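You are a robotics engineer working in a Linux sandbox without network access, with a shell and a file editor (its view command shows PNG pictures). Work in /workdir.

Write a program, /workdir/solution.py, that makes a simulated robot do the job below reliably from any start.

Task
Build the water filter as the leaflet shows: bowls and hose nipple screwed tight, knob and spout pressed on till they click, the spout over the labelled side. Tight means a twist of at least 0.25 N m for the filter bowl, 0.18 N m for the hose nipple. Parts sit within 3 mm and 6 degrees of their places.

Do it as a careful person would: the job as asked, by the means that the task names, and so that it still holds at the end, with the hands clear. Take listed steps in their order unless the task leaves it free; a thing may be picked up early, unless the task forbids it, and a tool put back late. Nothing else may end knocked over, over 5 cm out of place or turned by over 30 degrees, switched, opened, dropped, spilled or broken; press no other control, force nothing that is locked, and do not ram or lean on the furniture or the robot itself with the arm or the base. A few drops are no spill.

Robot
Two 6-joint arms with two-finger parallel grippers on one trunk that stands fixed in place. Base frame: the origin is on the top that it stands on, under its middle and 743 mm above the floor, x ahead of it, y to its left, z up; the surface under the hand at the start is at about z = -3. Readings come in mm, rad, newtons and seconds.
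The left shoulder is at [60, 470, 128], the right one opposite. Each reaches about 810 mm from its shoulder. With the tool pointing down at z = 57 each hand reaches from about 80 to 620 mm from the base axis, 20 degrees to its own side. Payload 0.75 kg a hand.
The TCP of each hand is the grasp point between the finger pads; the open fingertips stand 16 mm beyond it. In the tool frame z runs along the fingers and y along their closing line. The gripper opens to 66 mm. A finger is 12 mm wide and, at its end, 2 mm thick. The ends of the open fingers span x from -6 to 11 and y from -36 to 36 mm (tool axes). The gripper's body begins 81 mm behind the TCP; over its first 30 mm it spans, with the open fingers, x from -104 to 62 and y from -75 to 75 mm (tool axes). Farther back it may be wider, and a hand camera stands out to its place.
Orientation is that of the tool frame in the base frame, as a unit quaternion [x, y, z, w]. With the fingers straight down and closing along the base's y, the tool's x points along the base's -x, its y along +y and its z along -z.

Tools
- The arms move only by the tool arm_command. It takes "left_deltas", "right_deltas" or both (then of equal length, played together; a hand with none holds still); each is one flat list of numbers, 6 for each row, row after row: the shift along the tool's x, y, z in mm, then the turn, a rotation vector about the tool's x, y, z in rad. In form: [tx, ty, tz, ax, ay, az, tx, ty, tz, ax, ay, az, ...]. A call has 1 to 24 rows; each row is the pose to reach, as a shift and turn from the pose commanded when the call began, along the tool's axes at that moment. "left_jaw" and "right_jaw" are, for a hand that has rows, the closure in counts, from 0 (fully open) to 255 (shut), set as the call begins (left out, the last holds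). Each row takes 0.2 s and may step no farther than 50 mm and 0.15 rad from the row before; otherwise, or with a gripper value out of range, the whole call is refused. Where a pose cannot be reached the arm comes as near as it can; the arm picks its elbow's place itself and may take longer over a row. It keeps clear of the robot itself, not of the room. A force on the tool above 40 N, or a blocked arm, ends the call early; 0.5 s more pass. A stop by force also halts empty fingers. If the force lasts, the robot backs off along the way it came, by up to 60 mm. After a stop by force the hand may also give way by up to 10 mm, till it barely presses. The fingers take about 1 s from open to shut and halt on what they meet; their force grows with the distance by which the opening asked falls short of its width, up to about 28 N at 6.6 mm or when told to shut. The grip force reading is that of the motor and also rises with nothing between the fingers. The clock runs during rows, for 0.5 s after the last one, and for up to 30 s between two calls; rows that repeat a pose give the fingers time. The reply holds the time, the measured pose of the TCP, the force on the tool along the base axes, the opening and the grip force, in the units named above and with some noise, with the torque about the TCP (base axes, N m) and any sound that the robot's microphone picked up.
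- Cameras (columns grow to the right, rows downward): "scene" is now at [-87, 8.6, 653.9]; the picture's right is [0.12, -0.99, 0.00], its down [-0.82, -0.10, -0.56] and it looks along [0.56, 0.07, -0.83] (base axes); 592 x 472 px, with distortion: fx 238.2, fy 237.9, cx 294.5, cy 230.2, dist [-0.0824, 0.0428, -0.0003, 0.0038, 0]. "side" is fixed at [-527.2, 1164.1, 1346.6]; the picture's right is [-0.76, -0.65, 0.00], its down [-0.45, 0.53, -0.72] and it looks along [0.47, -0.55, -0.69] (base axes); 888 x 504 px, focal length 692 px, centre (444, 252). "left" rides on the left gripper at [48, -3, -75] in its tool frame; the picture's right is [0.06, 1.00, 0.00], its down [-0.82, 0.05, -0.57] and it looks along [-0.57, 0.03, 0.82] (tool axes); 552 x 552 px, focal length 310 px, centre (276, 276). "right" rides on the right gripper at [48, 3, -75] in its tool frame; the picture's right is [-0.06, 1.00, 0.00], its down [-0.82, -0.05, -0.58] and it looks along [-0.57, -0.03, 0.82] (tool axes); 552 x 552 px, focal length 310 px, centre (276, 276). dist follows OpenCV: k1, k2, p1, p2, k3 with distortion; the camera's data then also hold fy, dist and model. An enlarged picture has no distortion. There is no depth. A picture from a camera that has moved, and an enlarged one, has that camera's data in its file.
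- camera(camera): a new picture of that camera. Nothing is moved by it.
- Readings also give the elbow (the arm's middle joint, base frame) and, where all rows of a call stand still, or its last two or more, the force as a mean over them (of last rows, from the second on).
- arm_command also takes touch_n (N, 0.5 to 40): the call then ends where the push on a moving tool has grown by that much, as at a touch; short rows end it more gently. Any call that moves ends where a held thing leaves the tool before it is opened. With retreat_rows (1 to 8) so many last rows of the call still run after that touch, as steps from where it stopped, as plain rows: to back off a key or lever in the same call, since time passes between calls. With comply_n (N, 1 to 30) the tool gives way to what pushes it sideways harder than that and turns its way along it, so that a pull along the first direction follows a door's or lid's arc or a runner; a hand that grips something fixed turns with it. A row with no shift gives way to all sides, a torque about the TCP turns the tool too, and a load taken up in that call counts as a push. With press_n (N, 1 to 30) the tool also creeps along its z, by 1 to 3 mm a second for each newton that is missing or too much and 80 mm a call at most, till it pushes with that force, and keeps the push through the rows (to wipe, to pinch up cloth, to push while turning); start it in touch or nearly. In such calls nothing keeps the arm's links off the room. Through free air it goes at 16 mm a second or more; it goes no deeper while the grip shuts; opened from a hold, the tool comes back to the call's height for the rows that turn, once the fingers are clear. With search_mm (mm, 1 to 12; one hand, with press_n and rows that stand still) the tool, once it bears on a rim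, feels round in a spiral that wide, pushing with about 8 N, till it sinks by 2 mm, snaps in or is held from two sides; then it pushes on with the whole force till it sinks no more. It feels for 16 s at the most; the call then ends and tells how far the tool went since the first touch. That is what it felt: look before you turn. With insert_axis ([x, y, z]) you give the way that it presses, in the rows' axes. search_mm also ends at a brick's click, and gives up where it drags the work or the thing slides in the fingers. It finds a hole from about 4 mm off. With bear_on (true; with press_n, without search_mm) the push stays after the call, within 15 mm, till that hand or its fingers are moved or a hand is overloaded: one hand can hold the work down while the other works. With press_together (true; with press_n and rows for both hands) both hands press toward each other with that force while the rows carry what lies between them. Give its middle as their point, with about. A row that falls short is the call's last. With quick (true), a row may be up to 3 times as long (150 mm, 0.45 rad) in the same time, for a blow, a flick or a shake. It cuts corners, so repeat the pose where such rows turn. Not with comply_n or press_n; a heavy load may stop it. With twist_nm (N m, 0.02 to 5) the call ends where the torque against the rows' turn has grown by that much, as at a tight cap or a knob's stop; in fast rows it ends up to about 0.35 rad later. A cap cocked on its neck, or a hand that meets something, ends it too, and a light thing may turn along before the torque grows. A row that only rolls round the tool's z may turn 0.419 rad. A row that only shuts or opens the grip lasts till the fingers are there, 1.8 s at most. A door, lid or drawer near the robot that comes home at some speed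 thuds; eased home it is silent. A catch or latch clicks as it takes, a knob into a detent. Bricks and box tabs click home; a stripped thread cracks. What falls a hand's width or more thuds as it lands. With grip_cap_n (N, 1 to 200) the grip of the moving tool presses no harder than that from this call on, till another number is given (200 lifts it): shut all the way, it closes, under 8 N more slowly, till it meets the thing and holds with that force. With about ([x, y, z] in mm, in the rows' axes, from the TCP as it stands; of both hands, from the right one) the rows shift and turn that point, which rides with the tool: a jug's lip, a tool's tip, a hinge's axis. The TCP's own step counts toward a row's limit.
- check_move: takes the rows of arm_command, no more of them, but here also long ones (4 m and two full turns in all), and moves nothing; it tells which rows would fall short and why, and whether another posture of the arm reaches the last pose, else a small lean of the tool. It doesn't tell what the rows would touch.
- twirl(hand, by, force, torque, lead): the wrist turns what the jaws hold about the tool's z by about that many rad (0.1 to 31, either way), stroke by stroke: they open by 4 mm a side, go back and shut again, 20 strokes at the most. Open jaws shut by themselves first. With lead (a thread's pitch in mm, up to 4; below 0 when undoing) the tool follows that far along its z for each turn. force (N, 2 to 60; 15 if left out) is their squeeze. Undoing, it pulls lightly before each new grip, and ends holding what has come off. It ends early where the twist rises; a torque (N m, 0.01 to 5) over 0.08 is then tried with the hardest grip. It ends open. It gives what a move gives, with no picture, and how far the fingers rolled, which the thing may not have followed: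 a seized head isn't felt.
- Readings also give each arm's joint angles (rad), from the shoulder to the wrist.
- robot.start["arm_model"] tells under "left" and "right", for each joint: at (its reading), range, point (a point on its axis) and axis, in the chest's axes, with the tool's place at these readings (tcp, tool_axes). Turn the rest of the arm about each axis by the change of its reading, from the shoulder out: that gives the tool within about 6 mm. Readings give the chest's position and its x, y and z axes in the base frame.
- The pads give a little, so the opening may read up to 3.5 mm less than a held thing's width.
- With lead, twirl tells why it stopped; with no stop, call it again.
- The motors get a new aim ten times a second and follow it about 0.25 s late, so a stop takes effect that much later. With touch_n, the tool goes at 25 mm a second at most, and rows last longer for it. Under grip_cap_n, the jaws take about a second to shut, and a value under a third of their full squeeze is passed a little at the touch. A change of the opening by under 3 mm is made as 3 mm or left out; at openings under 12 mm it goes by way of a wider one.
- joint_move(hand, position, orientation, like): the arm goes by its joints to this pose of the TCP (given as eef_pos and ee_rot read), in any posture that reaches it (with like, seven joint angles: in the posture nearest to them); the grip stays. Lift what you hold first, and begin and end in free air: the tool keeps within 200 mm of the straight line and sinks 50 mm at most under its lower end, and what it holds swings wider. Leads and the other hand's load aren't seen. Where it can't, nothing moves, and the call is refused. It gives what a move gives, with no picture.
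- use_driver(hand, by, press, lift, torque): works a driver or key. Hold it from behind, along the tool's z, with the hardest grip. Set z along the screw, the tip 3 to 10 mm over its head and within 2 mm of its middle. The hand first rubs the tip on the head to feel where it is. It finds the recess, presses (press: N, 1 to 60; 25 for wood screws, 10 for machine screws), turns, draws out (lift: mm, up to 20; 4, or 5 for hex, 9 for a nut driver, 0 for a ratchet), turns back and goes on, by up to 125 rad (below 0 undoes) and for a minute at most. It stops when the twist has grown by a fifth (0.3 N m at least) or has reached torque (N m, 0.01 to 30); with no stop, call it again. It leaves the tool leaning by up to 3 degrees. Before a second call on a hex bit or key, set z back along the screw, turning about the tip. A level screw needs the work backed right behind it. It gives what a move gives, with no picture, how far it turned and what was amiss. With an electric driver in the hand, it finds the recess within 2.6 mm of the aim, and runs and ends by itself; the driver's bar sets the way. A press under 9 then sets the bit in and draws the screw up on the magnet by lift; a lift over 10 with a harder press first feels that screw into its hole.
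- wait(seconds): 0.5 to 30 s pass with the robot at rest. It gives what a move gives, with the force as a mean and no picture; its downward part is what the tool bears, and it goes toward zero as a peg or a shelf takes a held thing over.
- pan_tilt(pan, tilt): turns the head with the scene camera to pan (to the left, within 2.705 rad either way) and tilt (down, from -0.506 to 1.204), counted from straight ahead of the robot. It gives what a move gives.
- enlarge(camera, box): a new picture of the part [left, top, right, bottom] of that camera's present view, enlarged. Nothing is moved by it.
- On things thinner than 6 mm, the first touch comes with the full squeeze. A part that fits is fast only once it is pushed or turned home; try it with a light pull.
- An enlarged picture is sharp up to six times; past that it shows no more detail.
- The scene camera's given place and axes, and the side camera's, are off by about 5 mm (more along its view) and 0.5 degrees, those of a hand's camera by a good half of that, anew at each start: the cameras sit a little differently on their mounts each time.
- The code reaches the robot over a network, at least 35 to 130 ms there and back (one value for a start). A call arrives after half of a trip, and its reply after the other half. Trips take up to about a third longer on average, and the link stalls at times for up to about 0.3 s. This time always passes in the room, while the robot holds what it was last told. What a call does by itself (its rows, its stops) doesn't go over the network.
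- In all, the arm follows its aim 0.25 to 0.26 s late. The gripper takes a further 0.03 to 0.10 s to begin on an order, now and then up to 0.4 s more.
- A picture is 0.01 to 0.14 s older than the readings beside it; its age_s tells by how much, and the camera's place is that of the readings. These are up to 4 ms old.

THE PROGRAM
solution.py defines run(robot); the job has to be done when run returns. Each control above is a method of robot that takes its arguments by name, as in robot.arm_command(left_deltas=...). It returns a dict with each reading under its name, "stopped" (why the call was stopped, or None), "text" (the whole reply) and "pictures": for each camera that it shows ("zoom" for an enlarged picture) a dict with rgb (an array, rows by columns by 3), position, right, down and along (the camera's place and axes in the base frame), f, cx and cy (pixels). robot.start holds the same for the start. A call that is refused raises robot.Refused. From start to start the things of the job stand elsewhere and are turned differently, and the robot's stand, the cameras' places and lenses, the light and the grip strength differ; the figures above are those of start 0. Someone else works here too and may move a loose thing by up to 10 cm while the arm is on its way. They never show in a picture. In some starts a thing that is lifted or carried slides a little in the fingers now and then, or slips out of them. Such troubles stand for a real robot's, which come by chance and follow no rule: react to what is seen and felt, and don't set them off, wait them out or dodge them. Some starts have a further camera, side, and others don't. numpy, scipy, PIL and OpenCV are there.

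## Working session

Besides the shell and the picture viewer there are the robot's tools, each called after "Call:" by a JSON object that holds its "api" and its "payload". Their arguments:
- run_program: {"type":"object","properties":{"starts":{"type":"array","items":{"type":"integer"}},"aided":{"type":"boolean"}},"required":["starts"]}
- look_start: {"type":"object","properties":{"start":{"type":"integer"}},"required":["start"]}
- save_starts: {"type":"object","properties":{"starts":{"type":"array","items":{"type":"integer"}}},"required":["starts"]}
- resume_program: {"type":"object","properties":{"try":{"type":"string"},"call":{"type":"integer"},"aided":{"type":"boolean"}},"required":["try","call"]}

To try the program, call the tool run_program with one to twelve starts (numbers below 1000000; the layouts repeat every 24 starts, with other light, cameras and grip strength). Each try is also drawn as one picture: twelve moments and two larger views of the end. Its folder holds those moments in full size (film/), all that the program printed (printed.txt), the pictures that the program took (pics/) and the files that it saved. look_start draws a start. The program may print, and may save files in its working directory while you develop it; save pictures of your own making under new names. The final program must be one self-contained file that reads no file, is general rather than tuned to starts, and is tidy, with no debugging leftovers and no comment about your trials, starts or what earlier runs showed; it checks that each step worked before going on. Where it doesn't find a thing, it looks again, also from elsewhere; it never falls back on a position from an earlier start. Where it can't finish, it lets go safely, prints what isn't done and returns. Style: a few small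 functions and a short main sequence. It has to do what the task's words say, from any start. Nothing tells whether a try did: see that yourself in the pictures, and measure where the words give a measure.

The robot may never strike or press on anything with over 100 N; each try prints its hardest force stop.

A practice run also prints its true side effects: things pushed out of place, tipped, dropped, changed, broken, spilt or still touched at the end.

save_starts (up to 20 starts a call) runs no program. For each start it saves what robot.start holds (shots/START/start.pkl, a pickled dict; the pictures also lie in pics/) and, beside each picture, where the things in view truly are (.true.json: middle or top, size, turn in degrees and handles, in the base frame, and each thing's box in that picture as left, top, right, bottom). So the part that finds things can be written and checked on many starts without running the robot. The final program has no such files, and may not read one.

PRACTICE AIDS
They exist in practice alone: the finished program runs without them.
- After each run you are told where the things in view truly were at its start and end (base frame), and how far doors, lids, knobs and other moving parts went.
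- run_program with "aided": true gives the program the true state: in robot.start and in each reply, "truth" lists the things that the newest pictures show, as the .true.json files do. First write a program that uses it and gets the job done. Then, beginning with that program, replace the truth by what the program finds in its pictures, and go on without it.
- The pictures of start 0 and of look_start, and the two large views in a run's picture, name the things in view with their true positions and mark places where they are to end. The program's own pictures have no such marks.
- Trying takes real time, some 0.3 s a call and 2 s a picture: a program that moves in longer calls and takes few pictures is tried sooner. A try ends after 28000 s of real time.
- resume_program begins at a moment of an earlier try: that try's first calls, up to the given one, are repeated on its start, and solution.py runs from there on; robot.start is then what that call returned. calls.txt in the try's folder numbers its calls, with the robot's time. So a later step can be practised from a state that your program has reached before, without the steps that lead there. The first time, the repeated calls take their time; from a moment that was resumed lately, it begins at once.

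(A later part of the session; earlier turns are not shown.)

```bash
cd /workdir && cat src/e_world.py
```

```text
# ------------------------------------------------------------------ what is where

TABLE_GRID = np.mgrid[40:580:3.0, -640:700:3.0, 0:1].reshape(3, -1).T
HEADINGS = spin(Z, np.arange(36) * 10 * DEG)
SEEN = 0.17  # the least score of a thing that is looked at closely


@dataclass(eq=False)
class Part:
    name: str
    kind: Kind
    pose: np.ndarray = None  # where it was last seen
    lost: bool = True
    fitted: bool = False


class Job:
    """The robot, the head and the parts."""

    def __init__(self, robot):
        self.link = Link(robot)
        self.arms = [Arm(self.link, name) for name in ('left', 'right')]
        self.parts = [Part(name, kind) for name, kind in KINDS.items() for _ in range(kind.count)]
        self.scene = self.scene_pose = self.head = self.rack = self.stand = None
        self.scale, self.setbacks = 0.96, 0

    @property
    def table(self):
        return self.head[2, 3] - HEAD_HEIGHT * self.scale

    def shape(self, form, colour=''):
        return Shape(PIECES[form], colour, self.scale)

    def on_head(self, x, y, z=0.0):
        return self.head @ shift(*self.scale * np.array([x, y, z]))

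    def middle(self, part):
        return origin(part.pose @ shift(z=part.kind.height * self.scale / 2))

    def nearest_arm(self, point):
        return min(self.arms, key=lambda arm: norm(origin(arm.shoulder) - point))

    def overlook(self, point, radius, masked=True):
        """A view from the robot's head of what lies round a point, without what the arms cover."""
        view = View(self.scene.shoot(self.scene_pose, point, radius), self.scene_pose)
        for arm in self.arms if masked else ():
            for corners in arm.hulls():
                view.mask(corners)
        return view

    def balls(self, part):
        """Balls that fill a part, in its own axes."""
        kind = part.kind
        if kind.form == 'spout':
            balls = np.array([(*point, 7) for point in SPOUT_LINE[::3]] + [(0, 0, 7, 7), (0, 0, 28, 16)])
        else:
            size = min(kind.height, kind.radius) / 2
            balls = np.array([(*(kind.radius - size) * spoke[:2], z, size) for spoke in circle(8)
                              for z in np.linspace(size, kind.height - size, int(kind.height / 25) + 2)])
        return balls * self.scale

    def blockers(self, part):
        """What may hide some of a part."""
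        near = [other for other in self.parts if other is not part and other.pose is not None
                and norm(origin(other.pose - part.pose)[:2]) < 130]
        things = [('head', self.head), ('boss', self.stand)] + [(other.kind.form, other.pose) for other in near]
        return [(self.shape(form), pose) for form, pose in things if pose is not None]

    def plate(self):
        return Solid(self.on_head(-5.6, -5.5), 0, -60, 0, (63.5 * self.scale, 223 * self.scale))

    def over_head(self, pose):
        return self.plate().distance(origin(pose) * [1, 1, 0]) < 0

    def fixtures(self):
        """The head, the holders, the robot's own fixed parts, and the leaflet as a wall behind the parts."""
        s, table = self.scale, self.table
        farthest = max([470] + [part.pose[0, 3] for part in self.parts if part.pose is not None])
        solids = [Solid(shift(max(530, farthest + 40), 0, table) @ spin(Y, 0.2) @ shift(200), 0, -50, 350, (200, 900)),
                  Solid(np.eye(4), 55, -20, 70), Solid(spin(Y, -0.2), 40, 0, 700), self.plate()]
        posts = [(place, 39, 13.75) for place in SOCKETS] + [(place, 7.5, 20) for place in SOCKETS]
        posts += [(INLET, 11, 20), (OUTLET, 14, 18.5), (STEM, 11.5, 7), (STEM, 4, 21.6)]
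        solids += [Solid(self.on_head(*place), radius * s, 0, top * s) for place, radius, top in posts]
        for arm in self.arms:
            solids += [Solid(arm.shoulder, 88, -130, 45), Solid(arm.shoulder, 104, -130, -114),
                       Solid(arm.shoulder @ shift(-55), 0, -140, -126, (170, 112))]
        if self.rack is not None:
            solids += [Solid(self.rack @ shift(y=y * s), 0, -20, 0, (120 * s, 3)) for y in (-19, 19)]
            solids += [Solid(self.rack, 0, -20, -10 * s, (122 * s, 38 * s))]
        if self.stand is not None:
            solids += [Solid(self.stand, 0, -25, -6 * s, (38 * s, 38 * s)), Solid(self.stand, 20 * s, -25, 16 * s)]
        return solids

    def clutter(self, but=None):
        solids = self.fixtures()
        for part in self.parts:
            if part is but or part.pose is None:
                continue
            if part.kind.form == 'spout':
                s = self.scale
                solids += [Solid(part.pose, 13 * s, 0, 42 * s), Solid(part.pose, 7, 0, 150 * s),
                           Solid(part.pose @ shift(32 * s), 7, 123 * s, 178 * s, (32 * s, 0))]
            else:
                solids.append(Solid(part.pose, part.kind.radius * self.scale, 0, part.kind.height * self.scale))
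        return solids

    def solids(self, but=None):
        return self.clutter(but) + [Solid(shift(z=self.table), 0, -200, 0, (2000, 2000))]

    def go(self, arm, q, berth=BERTH):
        """Brings an arm, with the part that it holds, to joint angles; the other arm makes way first."""
        for other in self.arms:
            if other is not arm and q is not Arm.PARKED:
                self.park(other)
        load, up = NO_LOAD, None
        if arm.part is not None:
            balls = self.balls(arm.part)
            load, up = np.c_[apply(arm.held, balls[:, :3]), balls[:, 3]], arm.held[:3, 2]
        arm.travel(*route(arm, q, self.solids(arm.part), max(arm.gap, arm.opening), load, up, berth))

    def park(self, arm):
        if not arm.parked:
            self.go(arm, Arm.PARKED)


def sighting(views, shape, pose, spread, frame=None):
    """The score of a pose, in the view that shows it best, once it is fitted to the views; and that pose."""
    pose, share = refine(views, shape, pose, np.array(spread), frame)
    return share * max(match(view, shape, pose[None], 0.7)[0] for view in views), pose


def table_views(job):
    return [job.overlook(np.array([x, y, 40.0]), 235) for x in (190, 420) for y in (490, 180, -130, -440)]


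def white_balance(job, views):
    """The gains that bring the head's plate to one light grey."""
    spots = np.array([origin(job.on_head(x, y)) for x in (-45, 45) for y in (-150, -50, 50, 150, 205)])
    colours = np.vstack([view.read(view.rgb, view.project(spots[view.shows(spots)])) for view in views])
    return np.float32(210 / np.median(colours, 0))


def find_head(job):
    """Places the head by its three blue sockets, and takes a first scale from the table's usual height."""
    views, socket = table_views(job), job.shape('socket', 'blue')
    rings = apart([ring for view in views for ring in search(view, socket, shift(z=34), TABLE_GRID, 5)], 50)[:6]
    if len(rings) < 3:
        raise Trouble('the filter head is not in sight')
    a, b, c = min(itertools.permutations([origin(pose) for _, pose in rings], 3),
                  key=lambda row: norm(row[0] + row[2] - 2 * row[1]) + abs(norm(row[0] - row[2]) - 194) / 2)
    job.scale = norm(a - c) / 202
    near = [view for view in views if view.shows(b)]
    guesses = shift(*b) @ spin(Z, np.arctan2(a[1] - c[1], a[0] - c[0]) + np.array([-0.5, 0.5]) * np.pi)
    pose, share = max((refine(near, job.shape('head'), guess, np.array([5, 5, 8, 0.01, 0.01, 0.03]), reaches=(5, 3, 2, 1))
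                       for guess in guesses), key=lambda fit: fit[1])
    if share < 0.5:
        raise Trouble('the filter head is not in sight')
    eye = origin(job.scene_pose)
    stretch = (eye[2] + 4) / (eye[2] - pose[2, 3] + HEAD_HEIGHT * job.scale)
    job.scale *= stretch
    job.head = shift(*eye + stretch * (origin(pose) - eye)) @ spin(Z, np.arctan2(pose[1, 0], pose[0, 0]))
    job.scene.gain = white_balance(job, near)


def track_head(job):
    """The head stands loose: finds how it has slid, and takes what stands on it along."""
    view, shape = job.overlook(origin(job.head), 250), job.shape('head')
    view.blockers = [(job.shape(part.kind.form), part.pose) for part in job.parts if part.pose is not None]
    spread = np.array([4, 4, 0, 0, 0, 0.02])
    score, head = sighting([view], shape, job.head, spread)
    for width in (1, 3, 8):
        if score < 0.5:
            guess = hunt([view], job.shape('head', 'blue'), job.head, width * spread, job.head, 2 + 2 * width)
            score, head = best([(score, head), sighting([view], shape, guess, spread)])
    slide = head @ inv(job.head) if score > SEEN else np.eye(4)
    for part in job.parts:
        if part.pose is not None and job.over_head(part.pose) and all(part is not arm.part for arm in job.arms):
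            part.pose = slide @ part.pose
    job.head = slide @ job.head
    return slide


def in_stand(job, views):
    """Scores and poses of what looks like the spout in its stand."""
    post, stand = job.shape('post'), job.shape('stand')
    rest = shift(z=job.table + STAND_HEIGHT * job.scale)
    spread = np.array([2, 2, 0, 0.002, 0.002, 0.1])
    around = 60 * circle(12) + np.outer(np.arange(12) % 2, [0, 0, 170])
    for _, pose in apart([found for view in views for found in search(view, post, rest, TABLE_GRID, 3)])[:8]:
        _, view = best((view.shows(origin(pose) + around).sum(), view) for view in views)
        _, pose = best((match(view, stand, turned[None], 3)[0], turned) for turned in pose @ HEADINGS)
        yield sighting([view], stand, hunt([view], stand, pose, spread, pose, 3), spread)


def standing(job, views, kind):
    """Scores and poses of what looks like a part of this kind, upright on the table or in its holder."""
    if kind.form == 'spout':
        yield from in_stand(job, views)
        return
    shape = job.shape(kind.form, kind.colour)
    for view, height in itertools.product(views, (0, RACK_HEIGHT) if kind.form == 'seal' else (0,)):
        for _, pose in search(view, shape, shift(z=job.table + height * job.scale), TABLE_GRID, kind.count + 2):
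            score, pose = sighting([view], shape, pose, [3, 3, 0.05, 0.001, 0.001, 0])
            racked = job.rack is None or (abs(origin(inv(job.rack) @ pose)) < [125, 40, 10]).all()
            yield score * (1.2 if height and racked else 1), pose


def fallen(job, views, part):
    """Scores and poses of what looks like the part, fallen on open table or on the head."""
    kind, spread = part.kind, np.array([3, 3, 0.5, 0.01, 0.01, 0.08])
    shape, middle = job.shape(kind.form, kind.colour), shift(z=kind.height * job.scale / 2)
    grid = TABLE_GRID[::2] + [0, 0, job.table]
    grid[job.over_head(shift(*grid.T)), 2] += PLATE_HEIGHT * job.scale
    grid = grid[np.min([solid.distance(grid + [0, 0, 22]) for solid in job.clutter(part)], 0) > 0]
    rests = [np.eye(4)] + [heading @ shift(*-origin(rest @ middle)[:2], (job.scale - 1) * rest[2, 3]) @ rest
                           for rest in FALLEN[kind.form] for heading in HEADINGS]
    found = [(score, pose @ middle, view) for view, rest in itertools.product(views, rests)
             for score, pose in search(view, shape, rest, grid, 3, 3)]
    for _, centre, view in apart(found)[:10]:
        frame = shift(*origin(centre))
        yield sighting([view], shape, hunt([view], shape, centre @ inv(middle), spread, frame, 3), spread, frame)


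def candidates(job, views, parts, thorough):
    """Relative scores, poses and the name for what looks like some like parts."""
    kind, lost = parts[0].kind, [part for part in parts if part.lost]
    found = [(score, pose) for score, pose in standing(job, views, kind) if job.plate().distance(origin(pose)) > 5]
    if thorough and lost and sum(score > 0.75 * kind.usual for score, _ in apart(found)) < len(parts):
        found += fallen(job, views, lost[0])
    return [(score / kind.usual, pose, parts[0].name) for score, pose in found]


def take_stock(job, views, thorough=False):
    """Finds the loose parts in the views, if `thorough` also fallen ones; one that isn't seen keeps its place."""
    loose = [part for part in job.parts if part.lost
             or not job.over_head(part.pose) and any(view.shows(origin(part.pose)) for view in views)]
    seen = [candidate for _, like in itertools.groupby(loose, lambda part: part.name)
            for candidate in candidates(job, views, list(like), thorough)]
    for score, pose, name in apart(seen):
        like = [part for part in loose if part.name == name]
        if like and score > 0.52:
            part = min(like, key=lambda part: 40 if part.lost else norm(origin(part.pose - pose)))
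            loose.remove(part)
            part.pose, part.lost = pose, False
            if name == 'spout' and lean(pose) < 0.1:
                job.stand, part.pose = pose, pose @ SPOUT_LEAN
    racked = [origin(part.pose) for part in job.parts if part.name == 'seal' and not part.lost
              and not job.over_head(part.pose) and part.pose[2, 3] > job.table + 8]
    if len(racked) == 3:
        along = np.linalg.svd(racked - np.mean(racked, 0))[2][0]
        job.rack = shift(*np.mean(racked, 0)) @ spin(Z, np.arctan2(along[1], along[0]))


def lookouts(job, arm, points, near, far):
    """Many clear postures from which the hand's camera has one of the points in the free half of its picture."""
    yaw, tilt, roll, distance = RANDOM.uniform([-np.pi, 0, -np.pi, near], [np.pi, 0.7, np.pi, far], (1500, 4)).T
    q = arm.angles(shift(*RANDOM.choice(points, 1500).T) @ spin(Z, yaw) @ spin(Y, np.pi - tilt) @ spin(Z, roll)
                   @ shift(0.25 * distance - 48, 0, 75 - 0.97 * distance))
    q = q[reachable(q) & (q[:, 2] > 0.6) & (q[:, 4] > 0.6)]
    return q[clearances(arm, q, 66, job.solids()).min(1) > WIDE_BERTH]


def turn_to(job, point, near, far):
    """Brings a hand to where it sees a point from some clear side; gives its arm, if there is such a side."""
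    arm = job.nearest_arm(point)
    postures = lookouts(job, arm, point[None], near, far)[:8]
    if not len(postures):
        return None
    arm.opening = 66
    job.go(arm, min(postures, key=lambda q: norm(q - arm.q)), WIDE_BERTH)
    return arm


def seek_lost(job):
    """While a part is lost, looks over the table with the hands' cameras."""
    for x, y in itertools.product((450, 230), (-100, 100, 300, 500, -300, -500)):
        point = np.array([x, y, job.table + 60])
        arm = any(part.lost for part in job.parts) and turn_to(job, point, 250, 320)
        if arm:
            take_stock(job, [arm.look(point, 170, least=0.7)], thorough=job.setbacks > 0)


# ------------------------------------------------------------------ calibration

GAZES = [(0.12, 1.0), (-0.1, 1.05), (0.3, 0.9)]  # pan and tilt, one for each attempt
ERROR_SPREAD = np.r_[15, 15, 12, np.full(3, DEG), np.array([1, 1, 1, 2.5, 2.5, 2.5]) * DEG, 3, 3, 4, np.full(3, 0.4 * DEG)]


def telling_postures(arm, postures, count):
    """The postures that tell the most about the arm's errors, in a handy order."""
    def slope(q):
        def camera(errors):
            return (to_pose(errors[:6]) @ frames(q + errors[6:12])[2] @ arm.bracket @ to_pose(errors[12:]))
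        undo = inv(camera(np.zeros(18)))
        return jacobian(lambda x: to_vector(undo @ camera(x * ERROR_SPREAD)) / np.repeat([0.3, 0.001], 3), np.zeros(18))

    slopes = slope(postures)
    gains = np.swapaxes(slopes, 1, 2) @ slopes
    known, chosen = np.eye(18), []
    for _ in range(count):
        chosen.append(np.linalg.slogdet(known + gains)[1].argmax())
        known = known + gains[chosen[-1]]
    return sorted(postures[chosen], key=lambda q: q[5])


def measure_head(job, arm, doubt):
    """The edges of the head and of the fingers in one picture, for an arm whose errors are that much in doubt."""
    view = arm.look(origin(job.head), 1000, masked=False, least=0.7)
    q, tool = arm.angles(view.pose @ inv(arm.mount())), view.pose @ inv(arm.mount())
    found = {}
    for name, shape, pose, spread, slack in (('fingers', fingers(66, 28), tool, [3, 3, 3, 0.005, 0.005, 0.005], 3),
                                             ('head', job.shape('head', 'blue'), job.head, [14, 14, 14, 0.05, 0.05, 0.05], 12)):
        spread = np.array(spread)
        pose = hunt([view], shape, pose, spread * doubt, view.pose, slack * doubt)
        pose, share = refine([view], shape, pose, spread, view.pose, (3, 2, 1.2, 0.8))
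        if share > 0.5:
            found[name] = find_edges(view, shape, pose, 0.6)
        arm.mask(view)
    view.layers.clear()
    return [(arm, q, name, edges, job.scale) for name, edges in found.items()]


def adjust(job, records):
    """Solves for both arms' errors and for the scale, so that all recorded edges fit."""
    def adopt(x):
        job.arms[0].errors, job.arms[1].errors = x[:36].reshape(2, 18) * ERROR_SPREAD
        job.scale = records[0][4] + 0.015 * x[36]

    def misses(x):
        adopt(x)
        return np.concatenate([
            edges.misses(edges.view.pose @ inv(arm.mount())) / 0.8 if name == 'fingers' else
            edges.misses(edges.view.pose @ inv(arm.tool(q) @ arm.mount()) @ job.head
                         @ np.diag([job.scale / scale] * 3 + [1]))
            for arm, q, name, edges, scale in records])

    x = np.r_[job.arms[0].errors / ERROR_SPREAD, job.arms[1].errors / ERROR_SPREAD, (job.scale - records[0][4]) / 0.015]
    for outlier in (30, 3, 0.5):
        x = solve(misses, x, outlier, 2)
    return np.median(abs(misses(x)))


def calibrate(job):
    """Each hand looks at the head from several sides, which tells where its fingers and its camera truly are."""
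    records = []
    for arm in job.arms:
        spots = np.array([origin(job.on_head(0, y)) for y in range(-100, 101, 25)])
        views = []
        for q in telling_postures(arm, lookouts(job, arm, spots, 180, 320), 8):
            job.go(arm, q, WIDE_BERTH)
            found = measure_head(job, arm, 1 if len(views) < 3 else 0.4)
            views += [edges.view for _, _, name, edges, _ in found if name == 'head']
            records += found
            misfit = adjust(job, records) if records else np.inf
        if len(views) < 5 or misfit > 0.6:
            raise Trouble(f'the {arm.name} arm could not be calibrated on the head')
        arm.camera.gain = arm.camera.gain * white_balance(job, views[3:])
        job.park(arm)


def survey(job):
    """Corrects the scene camera's pose so that it sees the head where the arms have it, and finds the parts."""
    views = table_views(job)
    near = [view for view in views if view.shows(origin(job.head))]
    spread = np.array([10, 10, 15, 0.015, 0.015, 0.02])
    seen, _ = refine(near, job.shape('head'), job.head, spread, reaches=(5, 3, 2, 1, 1))
    job.scene_pose = job.head @ inv(seen) @ job.scene_pose
    for view in views:
        view.pose = job.scene_pose
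    take_stock(job, views)


def get_bearings(job):
    """Finds the head, calibrates on it and finds the parts."""
    for arm in job.arms:
        arm.withdraw()
    pan, tilt = GAZES[job.setbacks % len(GAZES)]
    job.link.call('pan_tilt', pan=pan, tilt=tilt)
    picture = job.link.call('camera', camera='scene')['pictures']['scene']
    job.scene, job.scene_pose = Camera(job.link, 'scene', picture), camera_pose(picture)
    find_head(job)
    survey(job)
    calibrate(job)
    survey(job)
    seek_lost(job)
```

```bash
cd /workdir && cat src/f_handle.py
```

```text
# ------------------------------------------------------------------ taking and placing

HOVER = 50
TURNS = spin(Z, np.arange(24) * 15 * DEG)
# How far a part may be from where it is thought to be: a shift and a turn, along and about x, y and z.
STANDING = np.array([4, 4, 0.08, 0.001, 0.001, 0])
PLACED = np.array([1, 1, 3, 0.03, 0.03, 0])
HELD = np.array([0.1, 0.1, 0.1, 0.001, 0.003, 0])
SLIPPED = np.array([2, 0.3, 3, 0.02, 0.08, 0])


def holds(job, part):
    """The poses, in tool axes, in which a part may be held, and what each costs; setbacks vary the choice."""
    kind = part.kind
    sides = [-30.33, 30.33] if kind.form == 'seal' else [0]
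    turns = np.r_[-135:-40:15, 45:140:15] * DEG if kind.form == 'spout' else [0]
    tilt, side, turn = np.array(list(itertools.product(np.arange(-0.6, 1.25, 0.15), sides, turns))).T
    height = kind.floor * job.scale + 4 * np.cos(tilt) + 5.1 * abs(np.sin(tilt))
    beyond = 2 * np.sign(tilt) * (kind.form == 'spout')
    held = inv(spin(Z, turn) @ shift(beyond, side * job.scale, height) @ spin(Y, np.pi - tilt) @ shift(*-PINCH))
    balls = job.balls(part)
    gaps = norm(apply(held, balls[:, :3])[:, :, None] - HAND_BALLS[:, :3], axis=3) - balls[:, 3:] - HAND_BALLS[:, 3]
    clear = gaps.min((1, 2)) > 7
    costs = 1.5 * abs(tilt - 0.1) + (3 * np.cos(turn) ** 2 if kind.form == 'spout' else 0)
    costs += 0.4 * job.setbacks * RANDOM.random(len(costs))
    return held[clear], costs[clear]


def jaw_room(job, part):
    """The opening with which the fingers come to a part and leave it."""
    return min(part.kind.waist * job.scale + {'seal': 11, 'spout': 26}.get(part.name, 18), 66)


def easiest(job, arm, part, pose, held, rise):
    """For each hold, the cost of the easiest way to take or leave the part at a pose, and how it is turned for that."""
    turns = TURNS[:1] if part.kind.form == 'spout' else TURNS
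    tools = pose @ turns @ inv(held)[:, None]
    stations = ([tools @ shift(z=-back) for back in (0, HOVER / 2, HOVER)] + [shift(z=up) @ tools for up in (rise / 2, rise)])
    costs = strain(arm, np.stack(stations, 2).reshape(-1, 5, 4, 4), jaw_room(job, part), job.solids(part))
    costs = costs.reshape(len(held), -1)
    return costs.min(1), turns[costs.argmin(1)]


def rise(job, part, pose):
    """How far the part has to go up from a pose to be free."""
    if job.over_head(pose):
        return max(job.head[2, 3] + part.kind.top * job.scale - pose[2, 3], 0) + 14
    return 35


def plan(job, part, source, goal):
    """The cheapest way for one hand to move the part from one pose to another: cost, arm, hold and first turn."""
    held, costs = holds(job, part)
    plans = []
    for arm in job.arms:
        taking, turns = easiest(job, arm, part, source, held, rise(job, part, source))
        total = costs + taking
        if np.isfinite(total).any():
            total += easiest(job, arm, part, goal, held, rise(job, part, goal))[0]
        plans.append((total.min(), arm, held[total.argmin()], turns[total.argmin()]))
    return min(plans, key=lambda entry: entry[0])


def free_spots(job, part, near):
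    """A few upright poses on open table, the roomiest near a point first."""
    grid = np.mgrid[90:480:15.0, -450:451:15.0, job.table + 5:job.table + 6].reshape(3, -1).T
    room = np.min([solid.distance(grid) for solid in job.clutter(part)], 0) - part.kind.radius
    merits = np.minimum(room, 55) - 0.15 * norm((grid - near)[:, :2] * [0.4, 1], axis=1)
    spots = apart([(merit, shift(*spot[:2], job.table)) for merit, spot in zip(merits[room > 20], grid[room > 20])], 60)
    return [pose for _, pose in spots[:6]]


def close_ups(job, arm, part):
    middle, size = job.middle(part), job.scale * (part.kind.radius + 0.4 * part.kind.height) + 16
    views = [arm.look(middle, size)]
    if part.name == 'spout' or job.over_head(part.pose):
        views.append(job.overlook(middle, 1.4 * size, masked=part.name != 'spout'))
    for view in views:
        view.blockers = job.blockers(part)
    return views


def best_fit(job, part, views, doubt, frame):
    """The score and pose of the part in the views, where its pose is known within `doubt` about `frame`."""
    shape = job.shape(part.kind.form, part.kind.colour)
    if part.name == 'spout' or lean(part.pose) > 0.5:
        doubt = doubt + [0, 0, 0.3, 0.005, 0.005, 0.008] * doubt[:1] + [0, 0, 0, 0, 0, 0.03]
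    guesses = [part.pose, hunt(views, shape, part.pose, doubt, frame, max(doubt[0], 2))]
    return best(sighting(views, shape, guess, doubt, frame) for guess in guesses)


def examine(job, arm, part, doubt):
    """Measures the pose of a part that isn't carried; tells whether it is there."""
    score, pose = best_fit(job, part, close_ups(job, arm, part), doubt, shift(*origin(part.pose)))
    part.lost = score < SEEN
    if not part.lost:
        part.pose = pose
    return not part.lost


def check_place(job, arm, part, doubt):
    if not examine(job, arm, part, doubt):
        raise Trouble(f'the {part.name} is not where it was')


def in_grip(job, arm, part):
    waist = part.kind.waist * job.scale
    return abs(arm.gap + 1 - waist) < 2.3 + 0.05 * waist


def check_grip(job, arm, part):
    if not in_grip(job, arm, part):
        raise Trouble(f'the {part.name} is not in the hand')


def swung_fit(job, part, views, pinch):
    """The score and pose of a part that may have swung or slid far between the fingers."""
    shape, found = job.shape(part.kind.form, part.kind.colour), []
    slides = shift(*np.mgrid[-15:16:1.5, 0:1, -27:28:1.5].reshape(3, -1))
    for swing in spin(Y, np.arange(-54, 55, 3) * DEG):
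        poses = pinch @ swing @ slides @ inv(pinch) @ part.pose
        scores = sum(match(view, shape, poses, 1.5) for view in views)
        found.append((scores.max(), poses[scores.argmax()]))
    return best(sighting(views, shape, pose, SLIPPED, pinch) for _, pose in apart(found, 0)[:5])


def check_hold(job, arm):
    """Measures how the part sits in the hand; tells how far its foot has slipped."""
    part, before = arm.part, arm.held
    check_grip(job, arm, part)
    part.pose = arm.pose @ arm.held
    pinch = arm.pose @ shift(*PINCH) @ spin(Y, np.arctan2(arm.held[0, 2], arm.held[2, 2]))
    views = close_ups(job, arm, part)
    fits = [best_fit(job, part, views, doubt, pinch) for doubt in (HELD, SLIPPED)]
    if best(fits)[0] < 0.45:
        fits.append(swung_fit(job, part, views, pinch))
    _, score, part.pose = best((weight * score, score, pose) for weight, (score, pose) in zip((1, 0.76, 0.6), fits))
    if score < SEEN:
        raise Trouble(f'the {part.name} has shifted in the hand')
    arm.held = inv(arm.pose) @ part.pose
    return norm(origin(arm.held - before))


def approach(job, arm, tool, opening):
    """Brings the empty hand to hover behind a pose."""
    arm.opening = opening
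    job.go(arm, arm.within_reach(tool @ shift(z=-HOVER)))


def grasp(job, part, goal):
    """Takes hold of a part in the way that suits its goal; gives the arm."""
    cost, arm, held, turn = plan(job, part, part.pose, goal)
    if not np.isfinite(cost):
        raise Trouble(f'no hand gets to the {part.name}')
    hand, short = turn @ inv(held), shift(z=-min(part.kind.height - part.kind.floor + 8, 24))
    approach(job, arm, part.pose @ hand, max(jaw_room(job, part), 40))
    check_place(job, arm, part, STANDING)
    arm.opening = jaw_room(job, part)
    arm.glide(part.pose @ hand @ short, 10)
    check_place(job, arm, part, STANDING / 2)
    tool = part.pose @ hand
    arm.settle(tool @ short, PINCH, 1.2, 2)
    arm.glide(tool, 8, free=False)
    if norm(arm.miss(tool, PINCH)) > 7:
        raise Trouble(f'the fingers do not get round the {part.name}')
    arm.settle(tool, PINCH, 0.9, 0.9)
    arm.grip(0)
    check_grip(job, arm, part)
    check_place(job, arm, part, STANDING / 4)
    arm.part, arm.held, arm.source = part, inv(arm.pose) @ part.pose, part.pose
    return arm


def lift(job, arm):
    arm.glide(shift(z=rise(job, arm.part, arm.pose @ arm.held)) @ arm.pose, 10, free=False)


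def carry(job, arm, goals):
    """Carries the held part to over the first goal that it can be put on; gives that, turned as suits the arm."""
    for goal in goals:
        height = rise(job, arm.part, goal)
        (cost,), (turn,) = easiest(job, arm, arm.part, goal, arm.held[None], height)
        if np.isfinite(cost):
            job.go(arm, arm.angles(shift(z=height) @ goal @ turn @ inv(arm.held)))
            return goal @ turn
    raise Trouble(f'the {arm.part.name} cannot be put down as it is held')


def line_up(job, arm, goal, height):
    """Holds the part so high over its goal; gives the goal as it now is."""
    if job.over_head(goal):
        goal = track_head(job) @ goal
    tool = shift(z=height) @ goal @ inv(arm.held)
    arm.glide(tool, 12)
    arm.settle(tool, origin(arm.held), 0.7)
    return goal


def lower(arm, goal, height):
    """Lowers the held part onto a pose from so far above it, until it bears; tells how far above it stopped."""
    tip, seated = origin(arm.held), goal @ inv(arm.held)
    give = arm.pose[2, 3] - arm.tool(arm.q + sag(arm.q, 2.5) - sag(arm.q))[2, 3]
    for up in np.linspace(height, -0.5, int(height / 3) + 2)[1:]:
        arm.nudge(shift(z=up) @ seated, tip, free=False)
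        if arm.miss(seated, tip)[2] > up + 1.2 + give:
            break
    return arm.miss(seated, tip)[2]


def insert(arm, goal, depth):
    """Lowers the held part from just above its mouth, pushing harder the deeper it gets; tells whether it is in."""
    short = lower(arm, goal, depth + 3)
    for force in np.arange(4, arm.part.kind.force + 1, 4):
        if 0.8 < short < depth - force / 8:
            arm.push(arm.angles(shift(z=-min(short, 3)) @ arm.pose), force)
            short = arm.miss(goal @ inv(arm.held), origin(arm.held))[2]
    return short < max(2, 0.55 * depth)


def put(job, arm, goal, depth):
    """Carries the held part over its goal and brings it down; it has little play on the last `depth` of the way."""
    part, height = arm.part, rise(job, arm.part, goal)
    for _ in range(3):
        goal = carry(job, arm, [goal])
        if check_hold(job, arm) < 5:
            break
    for stop in (height - 6, depth + 12) if height > depth + 50 else ():
        goal = line_up(job, arm, goal, stop)
        check_hold(job, arm)
    for _ in range(6):
        goal = line_up(job, arm, goal, depth + 3)
        if insert(arm, goal, depth):
            part.pose = goal
            return
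        arm.glide(shift(z=depth + 9) @ goal @ inv(arm.held), 6, free=False)
        check_hold(job, arm)
    raise Trouble(f'the {part.name} does not go in')


def back_off(arm):
    tool = arm.pose
    arm.glide(tool @ shift(z=-HOVER / 2), 10, free=False)
    arm.opening = max(arm.opening, 40)
    arm.glide(tool @ shift(z=-HOVER))


def let_go(job, arm):
    arm.follow([arm.q], free=False)
    arm.part.pose = arm.pose @ arm.held
    arm.grip(jaw_room(job, arm.part))
    arm.part = None
    back_off(arm)


def put_back(job, arm):
    """Frees a hand of its part: that stays where it has gone into the head, and else goes back where it was."""
    part, pose = arm.part, arm.pose @ arm.held
    arm.grip(0)
    if arm.gap < 0.7:
        arm.part, part.pose, part.lost = None, None, True
        return
    if not job.over_head(pose) or pose[2, 3] > job.on_head(0, 0, part.kind.mouth)[2, 3]:
        if job.over_head(pose):
            lift(job, arm)
        spot = carry(job, arm, [*arm.source @ TURNS[::3], *free_spots(job, part, origin(pose))])
        lower(arm, line_up(job, arm, spot, 25), 25)
    let_go(job, arm)


def clear_hands(job):
    """Empties both hands and parks them."""
    for arm in job.arms:
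        if arm.part is not None:
            put_back(job, arm)
        if not arm.parked:
            arm.grip(max(arm.opening, arm.gap + 10))
            job.park(arm)
```

```bash
cd /workdir && cat src/g_job.py src/z_dev.py
```

```text
# ------------------------------------------------------------------ the steps

STEPS = ([('sieve', INLET), ('nipple', INLET)] + [('seal', socket) for socket in SOCKETS]
         + [(f'{filling} cartridge', socket) for filling, socket in zip(('sediment', 'carbon', 'clay'), SOCKETS)]
         + [(name, socket) for name in ('plug', 'bowl') for socket in SOCKETS] + [('knob', STEM), ('spout', OUTLET)])
THREADS = {'nipple': (2.0, 0.18), 'bowl': (3.0, 0.25)}  # the pitch, and the twist in N m that counts as tight
WRIST_DRAG = 0.15  # what the wrist's own friction adds to the twist that is read


def target(job, part, place, height):
    """The part's pose at a height over its place; a plug goes by the cartridge under it."""
    pose = job.on_head(*place, height) @ spin(Z, np.pi)
    if part.name == 'plug':
        tops = [origin(other.pose @ shift(z=100 * job.scale)) for other in job.parts
                if other.kind.form == 'cartridge' and other.fitted]
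        pose[:2, 3] = min(tops, key=lambda top: norm(top - origin(pose)))[:2]
    return pose


def proud(job, part, place):
    """How far the part stands above its seat; infinite if it is beside it or crooked."""
    offset = job.middle(part) - origin(target(job, part, place, part.kind.seat + part.kind.height / 2))
    return offset[2] if norm(offset[:2]) < 3.5 and lean(part.pose) < (15 if part.kind.height < 25 else 6) * DEG else np.inf


def entered(job, part, place):
    return proud(job, part, place) < (part.kind.mouth - part.kind.seat) * job.scale


def move(job, part, goal, depth):
    """Takes the part to a pose; gives the arm that still holds it there."""
    arm = grasp(job, part, goal)
    lift(job, arm)
    put(job, arm, goal, depth)
    return arm


def choose(job, loose, place):
    """The loose part to use next. It is first handed across by way of the table if that is much easier."""
    goal = target(job, loose[0], place, loose[0].kind.rest)
    ways = [(plan(job, part, part.pose, goal)[0], part, None) for part in loose]
    if min(way[0] for way in ways) > 7:
        ways += [(3 + plan(job, part, part.pose, spot)[0] + plan(job, part, spot, goal)[0], part, spot)
                 for part in loose for spot in free_spots(job, part, np.array([150, 0, 0]))]
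    cost, part, spot = min(ways, key=lambda way: way[0])
    if not np.isfinite(cost):
        raise Trouble(f'no {part.name} is within reach')
    if spot is not None:
        let_go(job, move(job, part, spot, 0))
    return part


def bring(job, name, place):
    """Sets a part of this name in its place, unless one stands there already."""
    loose = [part for part in job.parts if part.name == name and not part.fitted and not part.lost]
    if not loose:
        raise Trouble(f'no {name} is in sight')
    for part in loose:
        if entered(job, part, place):
            return part
    part = choose(job, [part for part in loose if job.over_head(part.pose)] or loose, place)
    kind = part.kind
    arm = move(job, part, target(job, part, place, kind.rest), (kind.mouth - kind.rest) * job.scale)
    if name != 'spout':
        let_go(job, arm)
        inspect(job, arm, part, place, 2 if name == 'seal' else kind.rest)
    return part


def inspect(job, arm, part, place, height):
    """Measures a part that should stand at this height in its place; in doubt, also from other sides."""
    track_head(job)
    for width in (1, 2, 5):
        part.pose = target(job, part, place, height)
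        if width > 1:
            arm = turn_to(job, job.middle(part), 150, 260) or arm
        if examine(job, arm, part, width * PLACED) and entered(job, part, place):
            return
    raise Trouble(f'the {part.name} is not in its place')


def best_hand(job, tools, opening, part):
    """The arm and the tool pose, out of several, that are easiest to come to."""
    stations = np.stack([tools, tools @ shift(z=-HOVER)], 1)
    costs = np.array([strain(arm, stations, opening, job.solids(part)) for arm in job.arms]) - 3 * lean(tools)
    if not np.isfinite(costs).any():
        raise Trouble(f'no hand gets to the {part.name}')
    side, pick = np.unravel_index(costs.argmin(), costs.shape)
    return job.arms[side], tools[pick]


def tamp(job, part, place):
    """Pats a seal flat with both fingertips, where it stands highest and opposite."""
    opening = 57.5 * job.scale
    high = np.arctan2(part.pose[1, 2], part.pose[0, 2]) + np.pi / 2
    over = (shift(*origin(job.on_head(*place, 20))) @ spin(Z, high + np.array([0, np.pi, 0.3, np.pi + 0.3]))[:, None]
            @ spin(Y, np.pi - np.array([0, 0.3, -0.3])) @ shift(-3.5, 0, -17)).reshape(-1, 4, 4)
    arm, tool = best_hand(job, over, opening, part)
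    approach(job, arm, tool, opening)
    arm.glide(tool)
    arm.settle(tool, PINCH, 0.6)
    arm.glide(shift(z=-16.5 * job.scale) @ tool, 4, free=False)
    arm.push(arm.angles(shift(z=-16.5 * job.scale) @ tool), 4)
    arm.opening -= 6
    arm.glide(tool, 6, free=False)
    arm.glide(tool @ shift(z=-HOVER))
    inspect(job, arm, part, place, part.kind.seat)


def wind_back(job, arm, part, offset, squeeze):
    """Grips a part from above with the wrist wound back, and its axis so far along the tool's x."""
    grip = shift(*origin(part.pose @ shift(z=part.kind.floor * job.scale))) @ spin(Y, np.pi) @ shift(z=-17)
    tool = arm.tool(np.r_[arm.angles(grip)[:5], -2.85]) @ shift(-offset)
    above = shift(z=24) @ tool
    arm.opening = jaw_room(job, part)
    if norm(arm.miss(above, np.zeros(3))) < 10 and lean(arm.pose) > 3.1:
        arm.roll(-2.85 - arm.q[5])
    else:
        job.go(arm, arm.within_reach(shift(z=6) @ above))
    arm.settle(above, PINCH, 2, 3)
    arm.glide(tool, 8)
    arm.settle(tool, PINCH, 0.8)
    arm.grip(0, squeeze)
    check_grip(job, arm, part)


def unhand(job, arm, part):
    arm.grip(jaw_room(job, part))
    arm.glide(shift(z=24) @ arm.pose, 10)


def run_down(job, arm, part):
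    """Spins a part down its thread with a light grip, stroke by stroke, until it resists."""
    for _ in range(5):
        wind_back(job, arm, part, 0, 12)
        q = arm.q
        arm.push(q, 4)
        stopped = arm.roll(5.7, twist_nm=0.12)
        part.pose = shift(z=(q - arm.q)[5] / (2 * np.pi) * THREADS[part.name][0]) @ part.pose
        resists = stopped or arm.twist > WRIST_DRAG + 0.1 or not in_grip(job, arm, part)
        unhand(job, arm, part)
        if resists:
            return


def tighten(job, arm, part):
    """Turns a part on in small steps with a firm grip; tells the twist that it took."""
    wind_back(job, arm, part, PINCH[0], 26)
    axis, twists = arm.aim @ shift(PINCH[0]), [0, 0]
    for angle in np.arange(0.05, 1, 0.05):
        if arm.send([axis @ spin(Z, angle) @ shift(-PINCH[0])] * 3) or not in_grip(job, arm, part):
            break
        twists.append(arm.twist - WRIST_DRAG)
        if min(twists[-2:]) > 1.15 * THREADS[part.name][1]:
            break
    unhand(job, arm, part)
    return sorted(twists)[-2]


def screw(job, part, place):
    arm, twist = job.nearest_arm(origin(part.pose)), 0
    for _ in range(4):
        if twist < 0.08:
            run_down(job, arm, part)
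            inspect(job, arm, part, place, part.kind.seat)
        twist = tighten(job, arm, part)
        inspect(job, arm, part, place, part.kind.seat)
        if twist > THREADS[part.name][1]:
            return
    raise Trouble(f'the {part.name} does not get tight')


def press_home(job, arm, most):
    """Presses down ever harder, up to so many N or until something clicks."""
    q = arm.q
    for force in range(6, most + 1, 4):
        if job.link.clicked or arm.push(q, force) or arm.force > 35:
            return


def press(job, part, place, most):
    """Presses on a part's top with the fingertips."""
    top, opening = part.pose @ shift(z=part.kind.height * job.scale), 0.25 * part.kind.waist
    tools = shift(*origin(top)) @ TURNS[:, None] @ spin(Y, np.pi - np.array([0, 0.15, 0.3])) @ shift(-3.5, 0, -17)
    arm, tool = best_hand(job, tools.reshape(-1, 4, 4), opening, part)
    approach(job, arm, tool, opening)
    arm.glide(shift(z=5) @ tool)
    arm.settle(shift(z=5) @ tool, PINCH, 1.0)
    arm.glide(tool, 3, free=False)
    press_home(job, arm, most)
    back_off(arm)
    inspect(job, arm, part, place, part.kind.seat)


def press_spout(job, part, place):
    """Presses the spout down by its pipe; the fingers may first slide down to its collar."""
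    arm = next((arm for arm in job.arms if arm.part is part), None) or grasp(job, part, part.pose)
    for _ in range(3):
        press_home(job, arm, 58)
    let_go(job, arm)
    inspect(job, arm, part, place, part.kind.seat)
    if abs(to_vector(inv(target(job, part, place, 0)) @ part.pose)[5]) > 6 * DEG:
        raise Trouble('the spout does not point over the labelled side')


def fasten(job, part, place):
    """Gets a part that stands in its place all the way home."""
    if part.name in THREADS:
        screw(job, part, place)
    elif part.name == 'spout':
        press_spout(job, part, place)
    elif part.name == 'knob':
        press(job, part, place, 58)
    elif part.name == 'seal':
        for _ in range(3):
            if proud(job, part, place) + 30 * lean(part.pose) > 1.3:
                tamp(job, part, place)
    elif proud(job, part, place) > 1.5:
        press(job, part, place, part.kind.force + 6)
    if part.name in ('knob', 'spout') and not job.link.clicked:
        raise Trouble(f'the {part.name} did not click')
    if proud(job, part, place) > 3:
        raise Trouble(f'the {part.name} is not all the way home')
    part.fitted = True


def fit(job, name, place):
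    """One step of the leaflet; after a setback, it first sees how things stand."""
    if job.setbacks:
        clear_hands(job)
        track_head(job)
        take_stock(job, table_views(job), thorough=True)
        seek_lost(job)
    else:
        job.link.clicked = False
    fasten(job, bring(job, name, place), place)


def persist(job, step, *arguments):
    """Tries a step a few times; tells whether it worked."""
    for attempt in range(5):
        job.setbacks = attempt
        try:
            step(job, *arguments)
            return True
        except Trouble as trouble:
            print(f'Setback: {trouble}.')
    return False


def run(robot):
    job, steps = Job(robot), list(STEPS)
    if persist(job, get_bearings):
        while steps and persist(job, fit, *steps[0]):
            steps.pop(0)
        if not persist(job, clear_hands):
            print('The hands are not clear.')
    print('Not fitted: ' + ', '.join(name for name, _ in steps) if steps else 'The filter is built.')


# ---- development only
import resource, pickle, sys, time, traceback, base64
np.set_printoptions(precision=1, suppress=True, linewidth=200)
DEV = dict(n=0, t=0, views=[], fits=[], calls=[], truth=[], job=None, states=[])
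LOG = open('log.txt', 'w')
def say(*a): print('[%d %.0fs]' % (DEV['n'], DEV['t']), *a, file=LOG, flush=True)
def stack(k=6):
    f = sys._getframe(2); names = []
    while f and len(names) < k:
        if f.f_code.co_name not in names[-1:] and f.f_code.co_name != 'wrapped': names.append(f.f_code.co_name)
        f = f.f_back
    return names
def hook(owner, name, before=None, after=None):
    space = globals() if owner is None else None
    inner = space[name] if owner is None else getattr(owner, name)
    def wrapped(*a, **k):
        memo = before(*a, **k) if before else None
        out = inner(*a, **k)
        if after: after(out, memo, *a, **k)
        return out
    if owner is None: space[name] = wrapped
    else: setattr(owner, name, wrapped)
def a_call(r, memo, self, control, **kw):
    DEV['n'] += 1; DEV['t'] = self.readings['t']
    if r.get('truth'): DEV['truth'] = r['truth']
    DEV['calls'].append(dict(n=DEV['n'], control=control, by=stack(), kw=kw, r={k: v for k, v in r.items() if k != 'pictures'}))
    news = [l for l in r['text'].split('\n') if control in ('arm_command', 'joint_move') and l and not l.startswith(('left_', 'right_', 'chest', 'head pan', 'left joints', 'right joints', 't:'))]
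    if news or r.get('stopped'): say('NEWS', stack()[1:5], r.get('stopped'), news)
hook(Link, 'call', None, a_call)
def form(shape): return next((k for k, p in PIECES.items() if p is shape.pieces), 'fingers')
def a_refine(out, memo, views, shape, pose, spread, frame=None, reaches=None):
    for v in views:
        if not hasattr(v, 'id'):
            v.id = len(DEV['views'])
            DEV['views'].append(dict(n=DEV['n'], f=v.focal, cx=v.centre[0] + .5, cy=v.centre[1] + .5, clear=cv2.imencode('.png', v.clear)[1], jpg=cv2.imencode('.jpg', np.clip(v.rgb * .8, 0, 255).astype(np.uint8), [1, 95, 7, 0x111111])[1]))
    DEV['fits'].append(dict(n=DEV['n'], by=stack(8), views=[(v.id, v.pose, [(form(s), p) for s, p in v.blockers]) for v in views], form=form(shape), colour=shape.colour, scale=shape.scale, start=pose, spread=spread, frame=frame, pose=out[0], share=out[1]))
hook(None, 'refine', None, a_refine)
hook(None, 'sighting', None, lambda out, memo, *a, **k: DEV['fits'][-1].update(score=out[0]))
hook(Job, '__init__', None, lambda out, memo, self, robot: DEV.update(job=self))
def state(job):
    return dict(n=DEV['n'], head=job.head, scale=job.scale, rack=job.rack, stand=job.stand, scene_pose=job.scene_pose, errors=[a.errors for a in job.arms], brackets=[a.bracket for a in job.arms], gains=[a.camera.gain for a in job.arms] + [job.scene.gain], parts=[(p.pose, p.fitted) for p in job.parts], arms=[(a.aim, a.aim_known, a.opening, a.droop.copy(), a.friction.copy()) for a in job.arms])
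def b_fit(job, name, place):
    DEV['step'] = STEPS.index((name, place))
    if not job.setbacks: DEV['states'].append(state(job)); say('=== STEP', DEV['step'], name)
hook(None, 'fit', b_fit)
def tl(pose): return pose[:2, 2] / DEG
def a_examine(out, memo, job, arm, part=None, *a, **k):
    part = part or arm.part
    F = [f for f in DEV['fits'][-9:] if f['n'] == DEV['n']]
    for f in F: f['chosen'] = f['pose'] is part.pose
    rel = inv(job.head) @ part.pose
    say(' see', stack()[0], part.name[:6], arm.name[0], 'score', ' '.join('%.2f' % f.get('score', 0) for f in F), 'moved', origin(part.pose - memo), 'tilt', tl(part.pose), 'head', origin(rel) / job.scale, 'gap %.1f' % arm.gap)
hook(None, 'examine', lambda job, arm, part, *a, **k: part.pose, a_examine)
hook(None, 'check_hold', lambda job, arm: arm.pose @ arm.held, a_examine)
hook(Arm, 'settle', lambda *a, **k: DEV['n'], lambda out, n, arm, goal, tip, *a, **k: say('   settle', stack()[0], DEV['n'] - n, arm.miss(goal, tip)))
hook(None, 'lower', None, lambda out, memo, arm, goal, *a, **k: say('  lowered', arm.miss(goal @ inv(arm.held), origin(arm.held)), 'F', arm.link.readings[arm.name + '_force']))
hook(None, 'plan', None, lambda out, memo, job, part, *a: stack()[0] == 'grasp' and say(' take', part.name, out[1].name, origin(part.pose), 'lean %.0f' % (lean(part.pose) / DEG), 'cost %.1f tilt %.2f' % (out[0], np.arctan2(-out[2][0, 2], -out[2][2, 2]))))
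hook(None, 'take_stock', lambda job, *a, **k: [(p.pose, p.lost) for p in job.parts], lambda out, memo, job, views, thorough=False: sum(m[1] for m in memo) < 16 and say(' STOCK', len(views), [(p.name, 'LOST') if p.lost else (p.name, origin(p.pose), round(lean(p.pose) / DEG)) for p, (pose, was) in zip(job.parts, memo) if was or norm(origin(pose - p.pose)) > 5]))
hook(None, 'check_hold', None, lambda out, memo, job, arm: out > 2.5 and say(' SLIP %.1f' % out, arm.part.name))
hook(Arm, 'push', None, lambda out, memo, arm, q, force: say('   push', force, arm.miss(arm.tool(q), PINCH), 'F', arm.link.readings[arm.name + '_force']))
hook(Arm, 'roll', lambda arm, *a, **k: arm.q, lambda out, q, arm, *a, **k: k and say('   rolled %.2f' % (arm.q - q)[5], 'z %.1f' % ((arm.pose - DEV['job'].head)[2, 3] / DEV['job'].scale), 'F', arm.link.readings[arm.name + '_force'], 'M', arm.link.readings[arm.name + '_ft_torque'], arm.gap))
hook(None, 'track_head', lambda job: job.head, lambda out, h, job: say('  head', stack()[0], 'score', *['%.2f' % f['score'] for f in DEV['fits'][-4:] if f['n'] == DEV['n']], np.array2string(to_vector(inv(DEV['states'][0]['head']) @ job.head)[[0, 1, 5]] / [1, 1, DEG], precision=2)))
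hook(None, 'tighten', lambda *a: DEV['n'], lambda out, n, job, arm, part: say('  tightened', part.name, '%.2f' % out, *['%.2f/%.0f' % (c['r'][arm.name + '_ft_torque'][2], c['r'][arm.name + '_opening']) for c in DEV['calls'] if c['n'] > n and c['by'][1] == 'tighten']))
hook(Trouble, '__init__', lambda self, *a: say('TROUBLE', *a, stack()))
RESUME = None
def resumed(robot):
    st = pickle.loads(base64.b64decode(RESUME))
    pictures = {name: robot.camera(camera=name)['pictures'][name] for name in ('left', 'right', 'scene')}
    robot.start = dict(robot.wait(seconds=.5), pictures=pictures)
    DEV['n'] = st['n'] + 4
    global get_bearings
    def get_bearings(job):
        job.head, job.scale, job.rack, job.stand, job.scene_pose = (st[k] for k in ('head', 'scale', 'rack', 'stand', 'scene_pose'))
        job.scene = Camera(job.link, 'scene', pictures['scene']); job.scene.gain = st['gains'][2]
        for a, e, b, g, s in zip(job.arms, st['errors'], st['brackets'], st['gains'], st['arms']):
            a.errors, a.bracket, a.camera.gain = e, b, g; a.aim, a.aim_known, a.opening, a.droop, a.friction = s
        for p, (pose, fitted) in zip(job.parts, st['parts']): p.pose, p.fitted, p.lost = pose, fitted, pose is None
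    done = sum(f for _, f in st['parts'])
    global fit
    inner = fit
    def fit(job, name, place):
        if done <= STEPS.index((name, place)) < done + st['count']: inner(job, name, place)
_run = run
def run(robot):
    t0 = time.time()
    try:
        if RESUME: resumed(robot)
        _run(robot)
    except Exception: traceback.print_exc(file=LOG); print(traceback.format_exc()[-200:])
    job = DEV.pop('job'); DEV['state'] = state(job); pickle.dump(DEV, open('log.pkl', 'wb')); LOG.flush()
    print('real %.0f s, cpu %.0f, %d MB' % (time.time() - t0, time.process_time(), resource.getrusage(0).ru_maxrss / 1024))
```

```bash
cd /workdir; ls; ls runs 2>/dev/null | tail -5; ./lg 021 'tightened|rolled|NEWS' 220 | head -120
```

```text
build.sh
dev
lg
mont.py
pics
runs
shots
solution.py
src
src_run020
start0
tmp
021_start55
021_start56
021_start57
021_start58
021_start59grep: /workdir/runs/021/log.txt: No such file or directory
```

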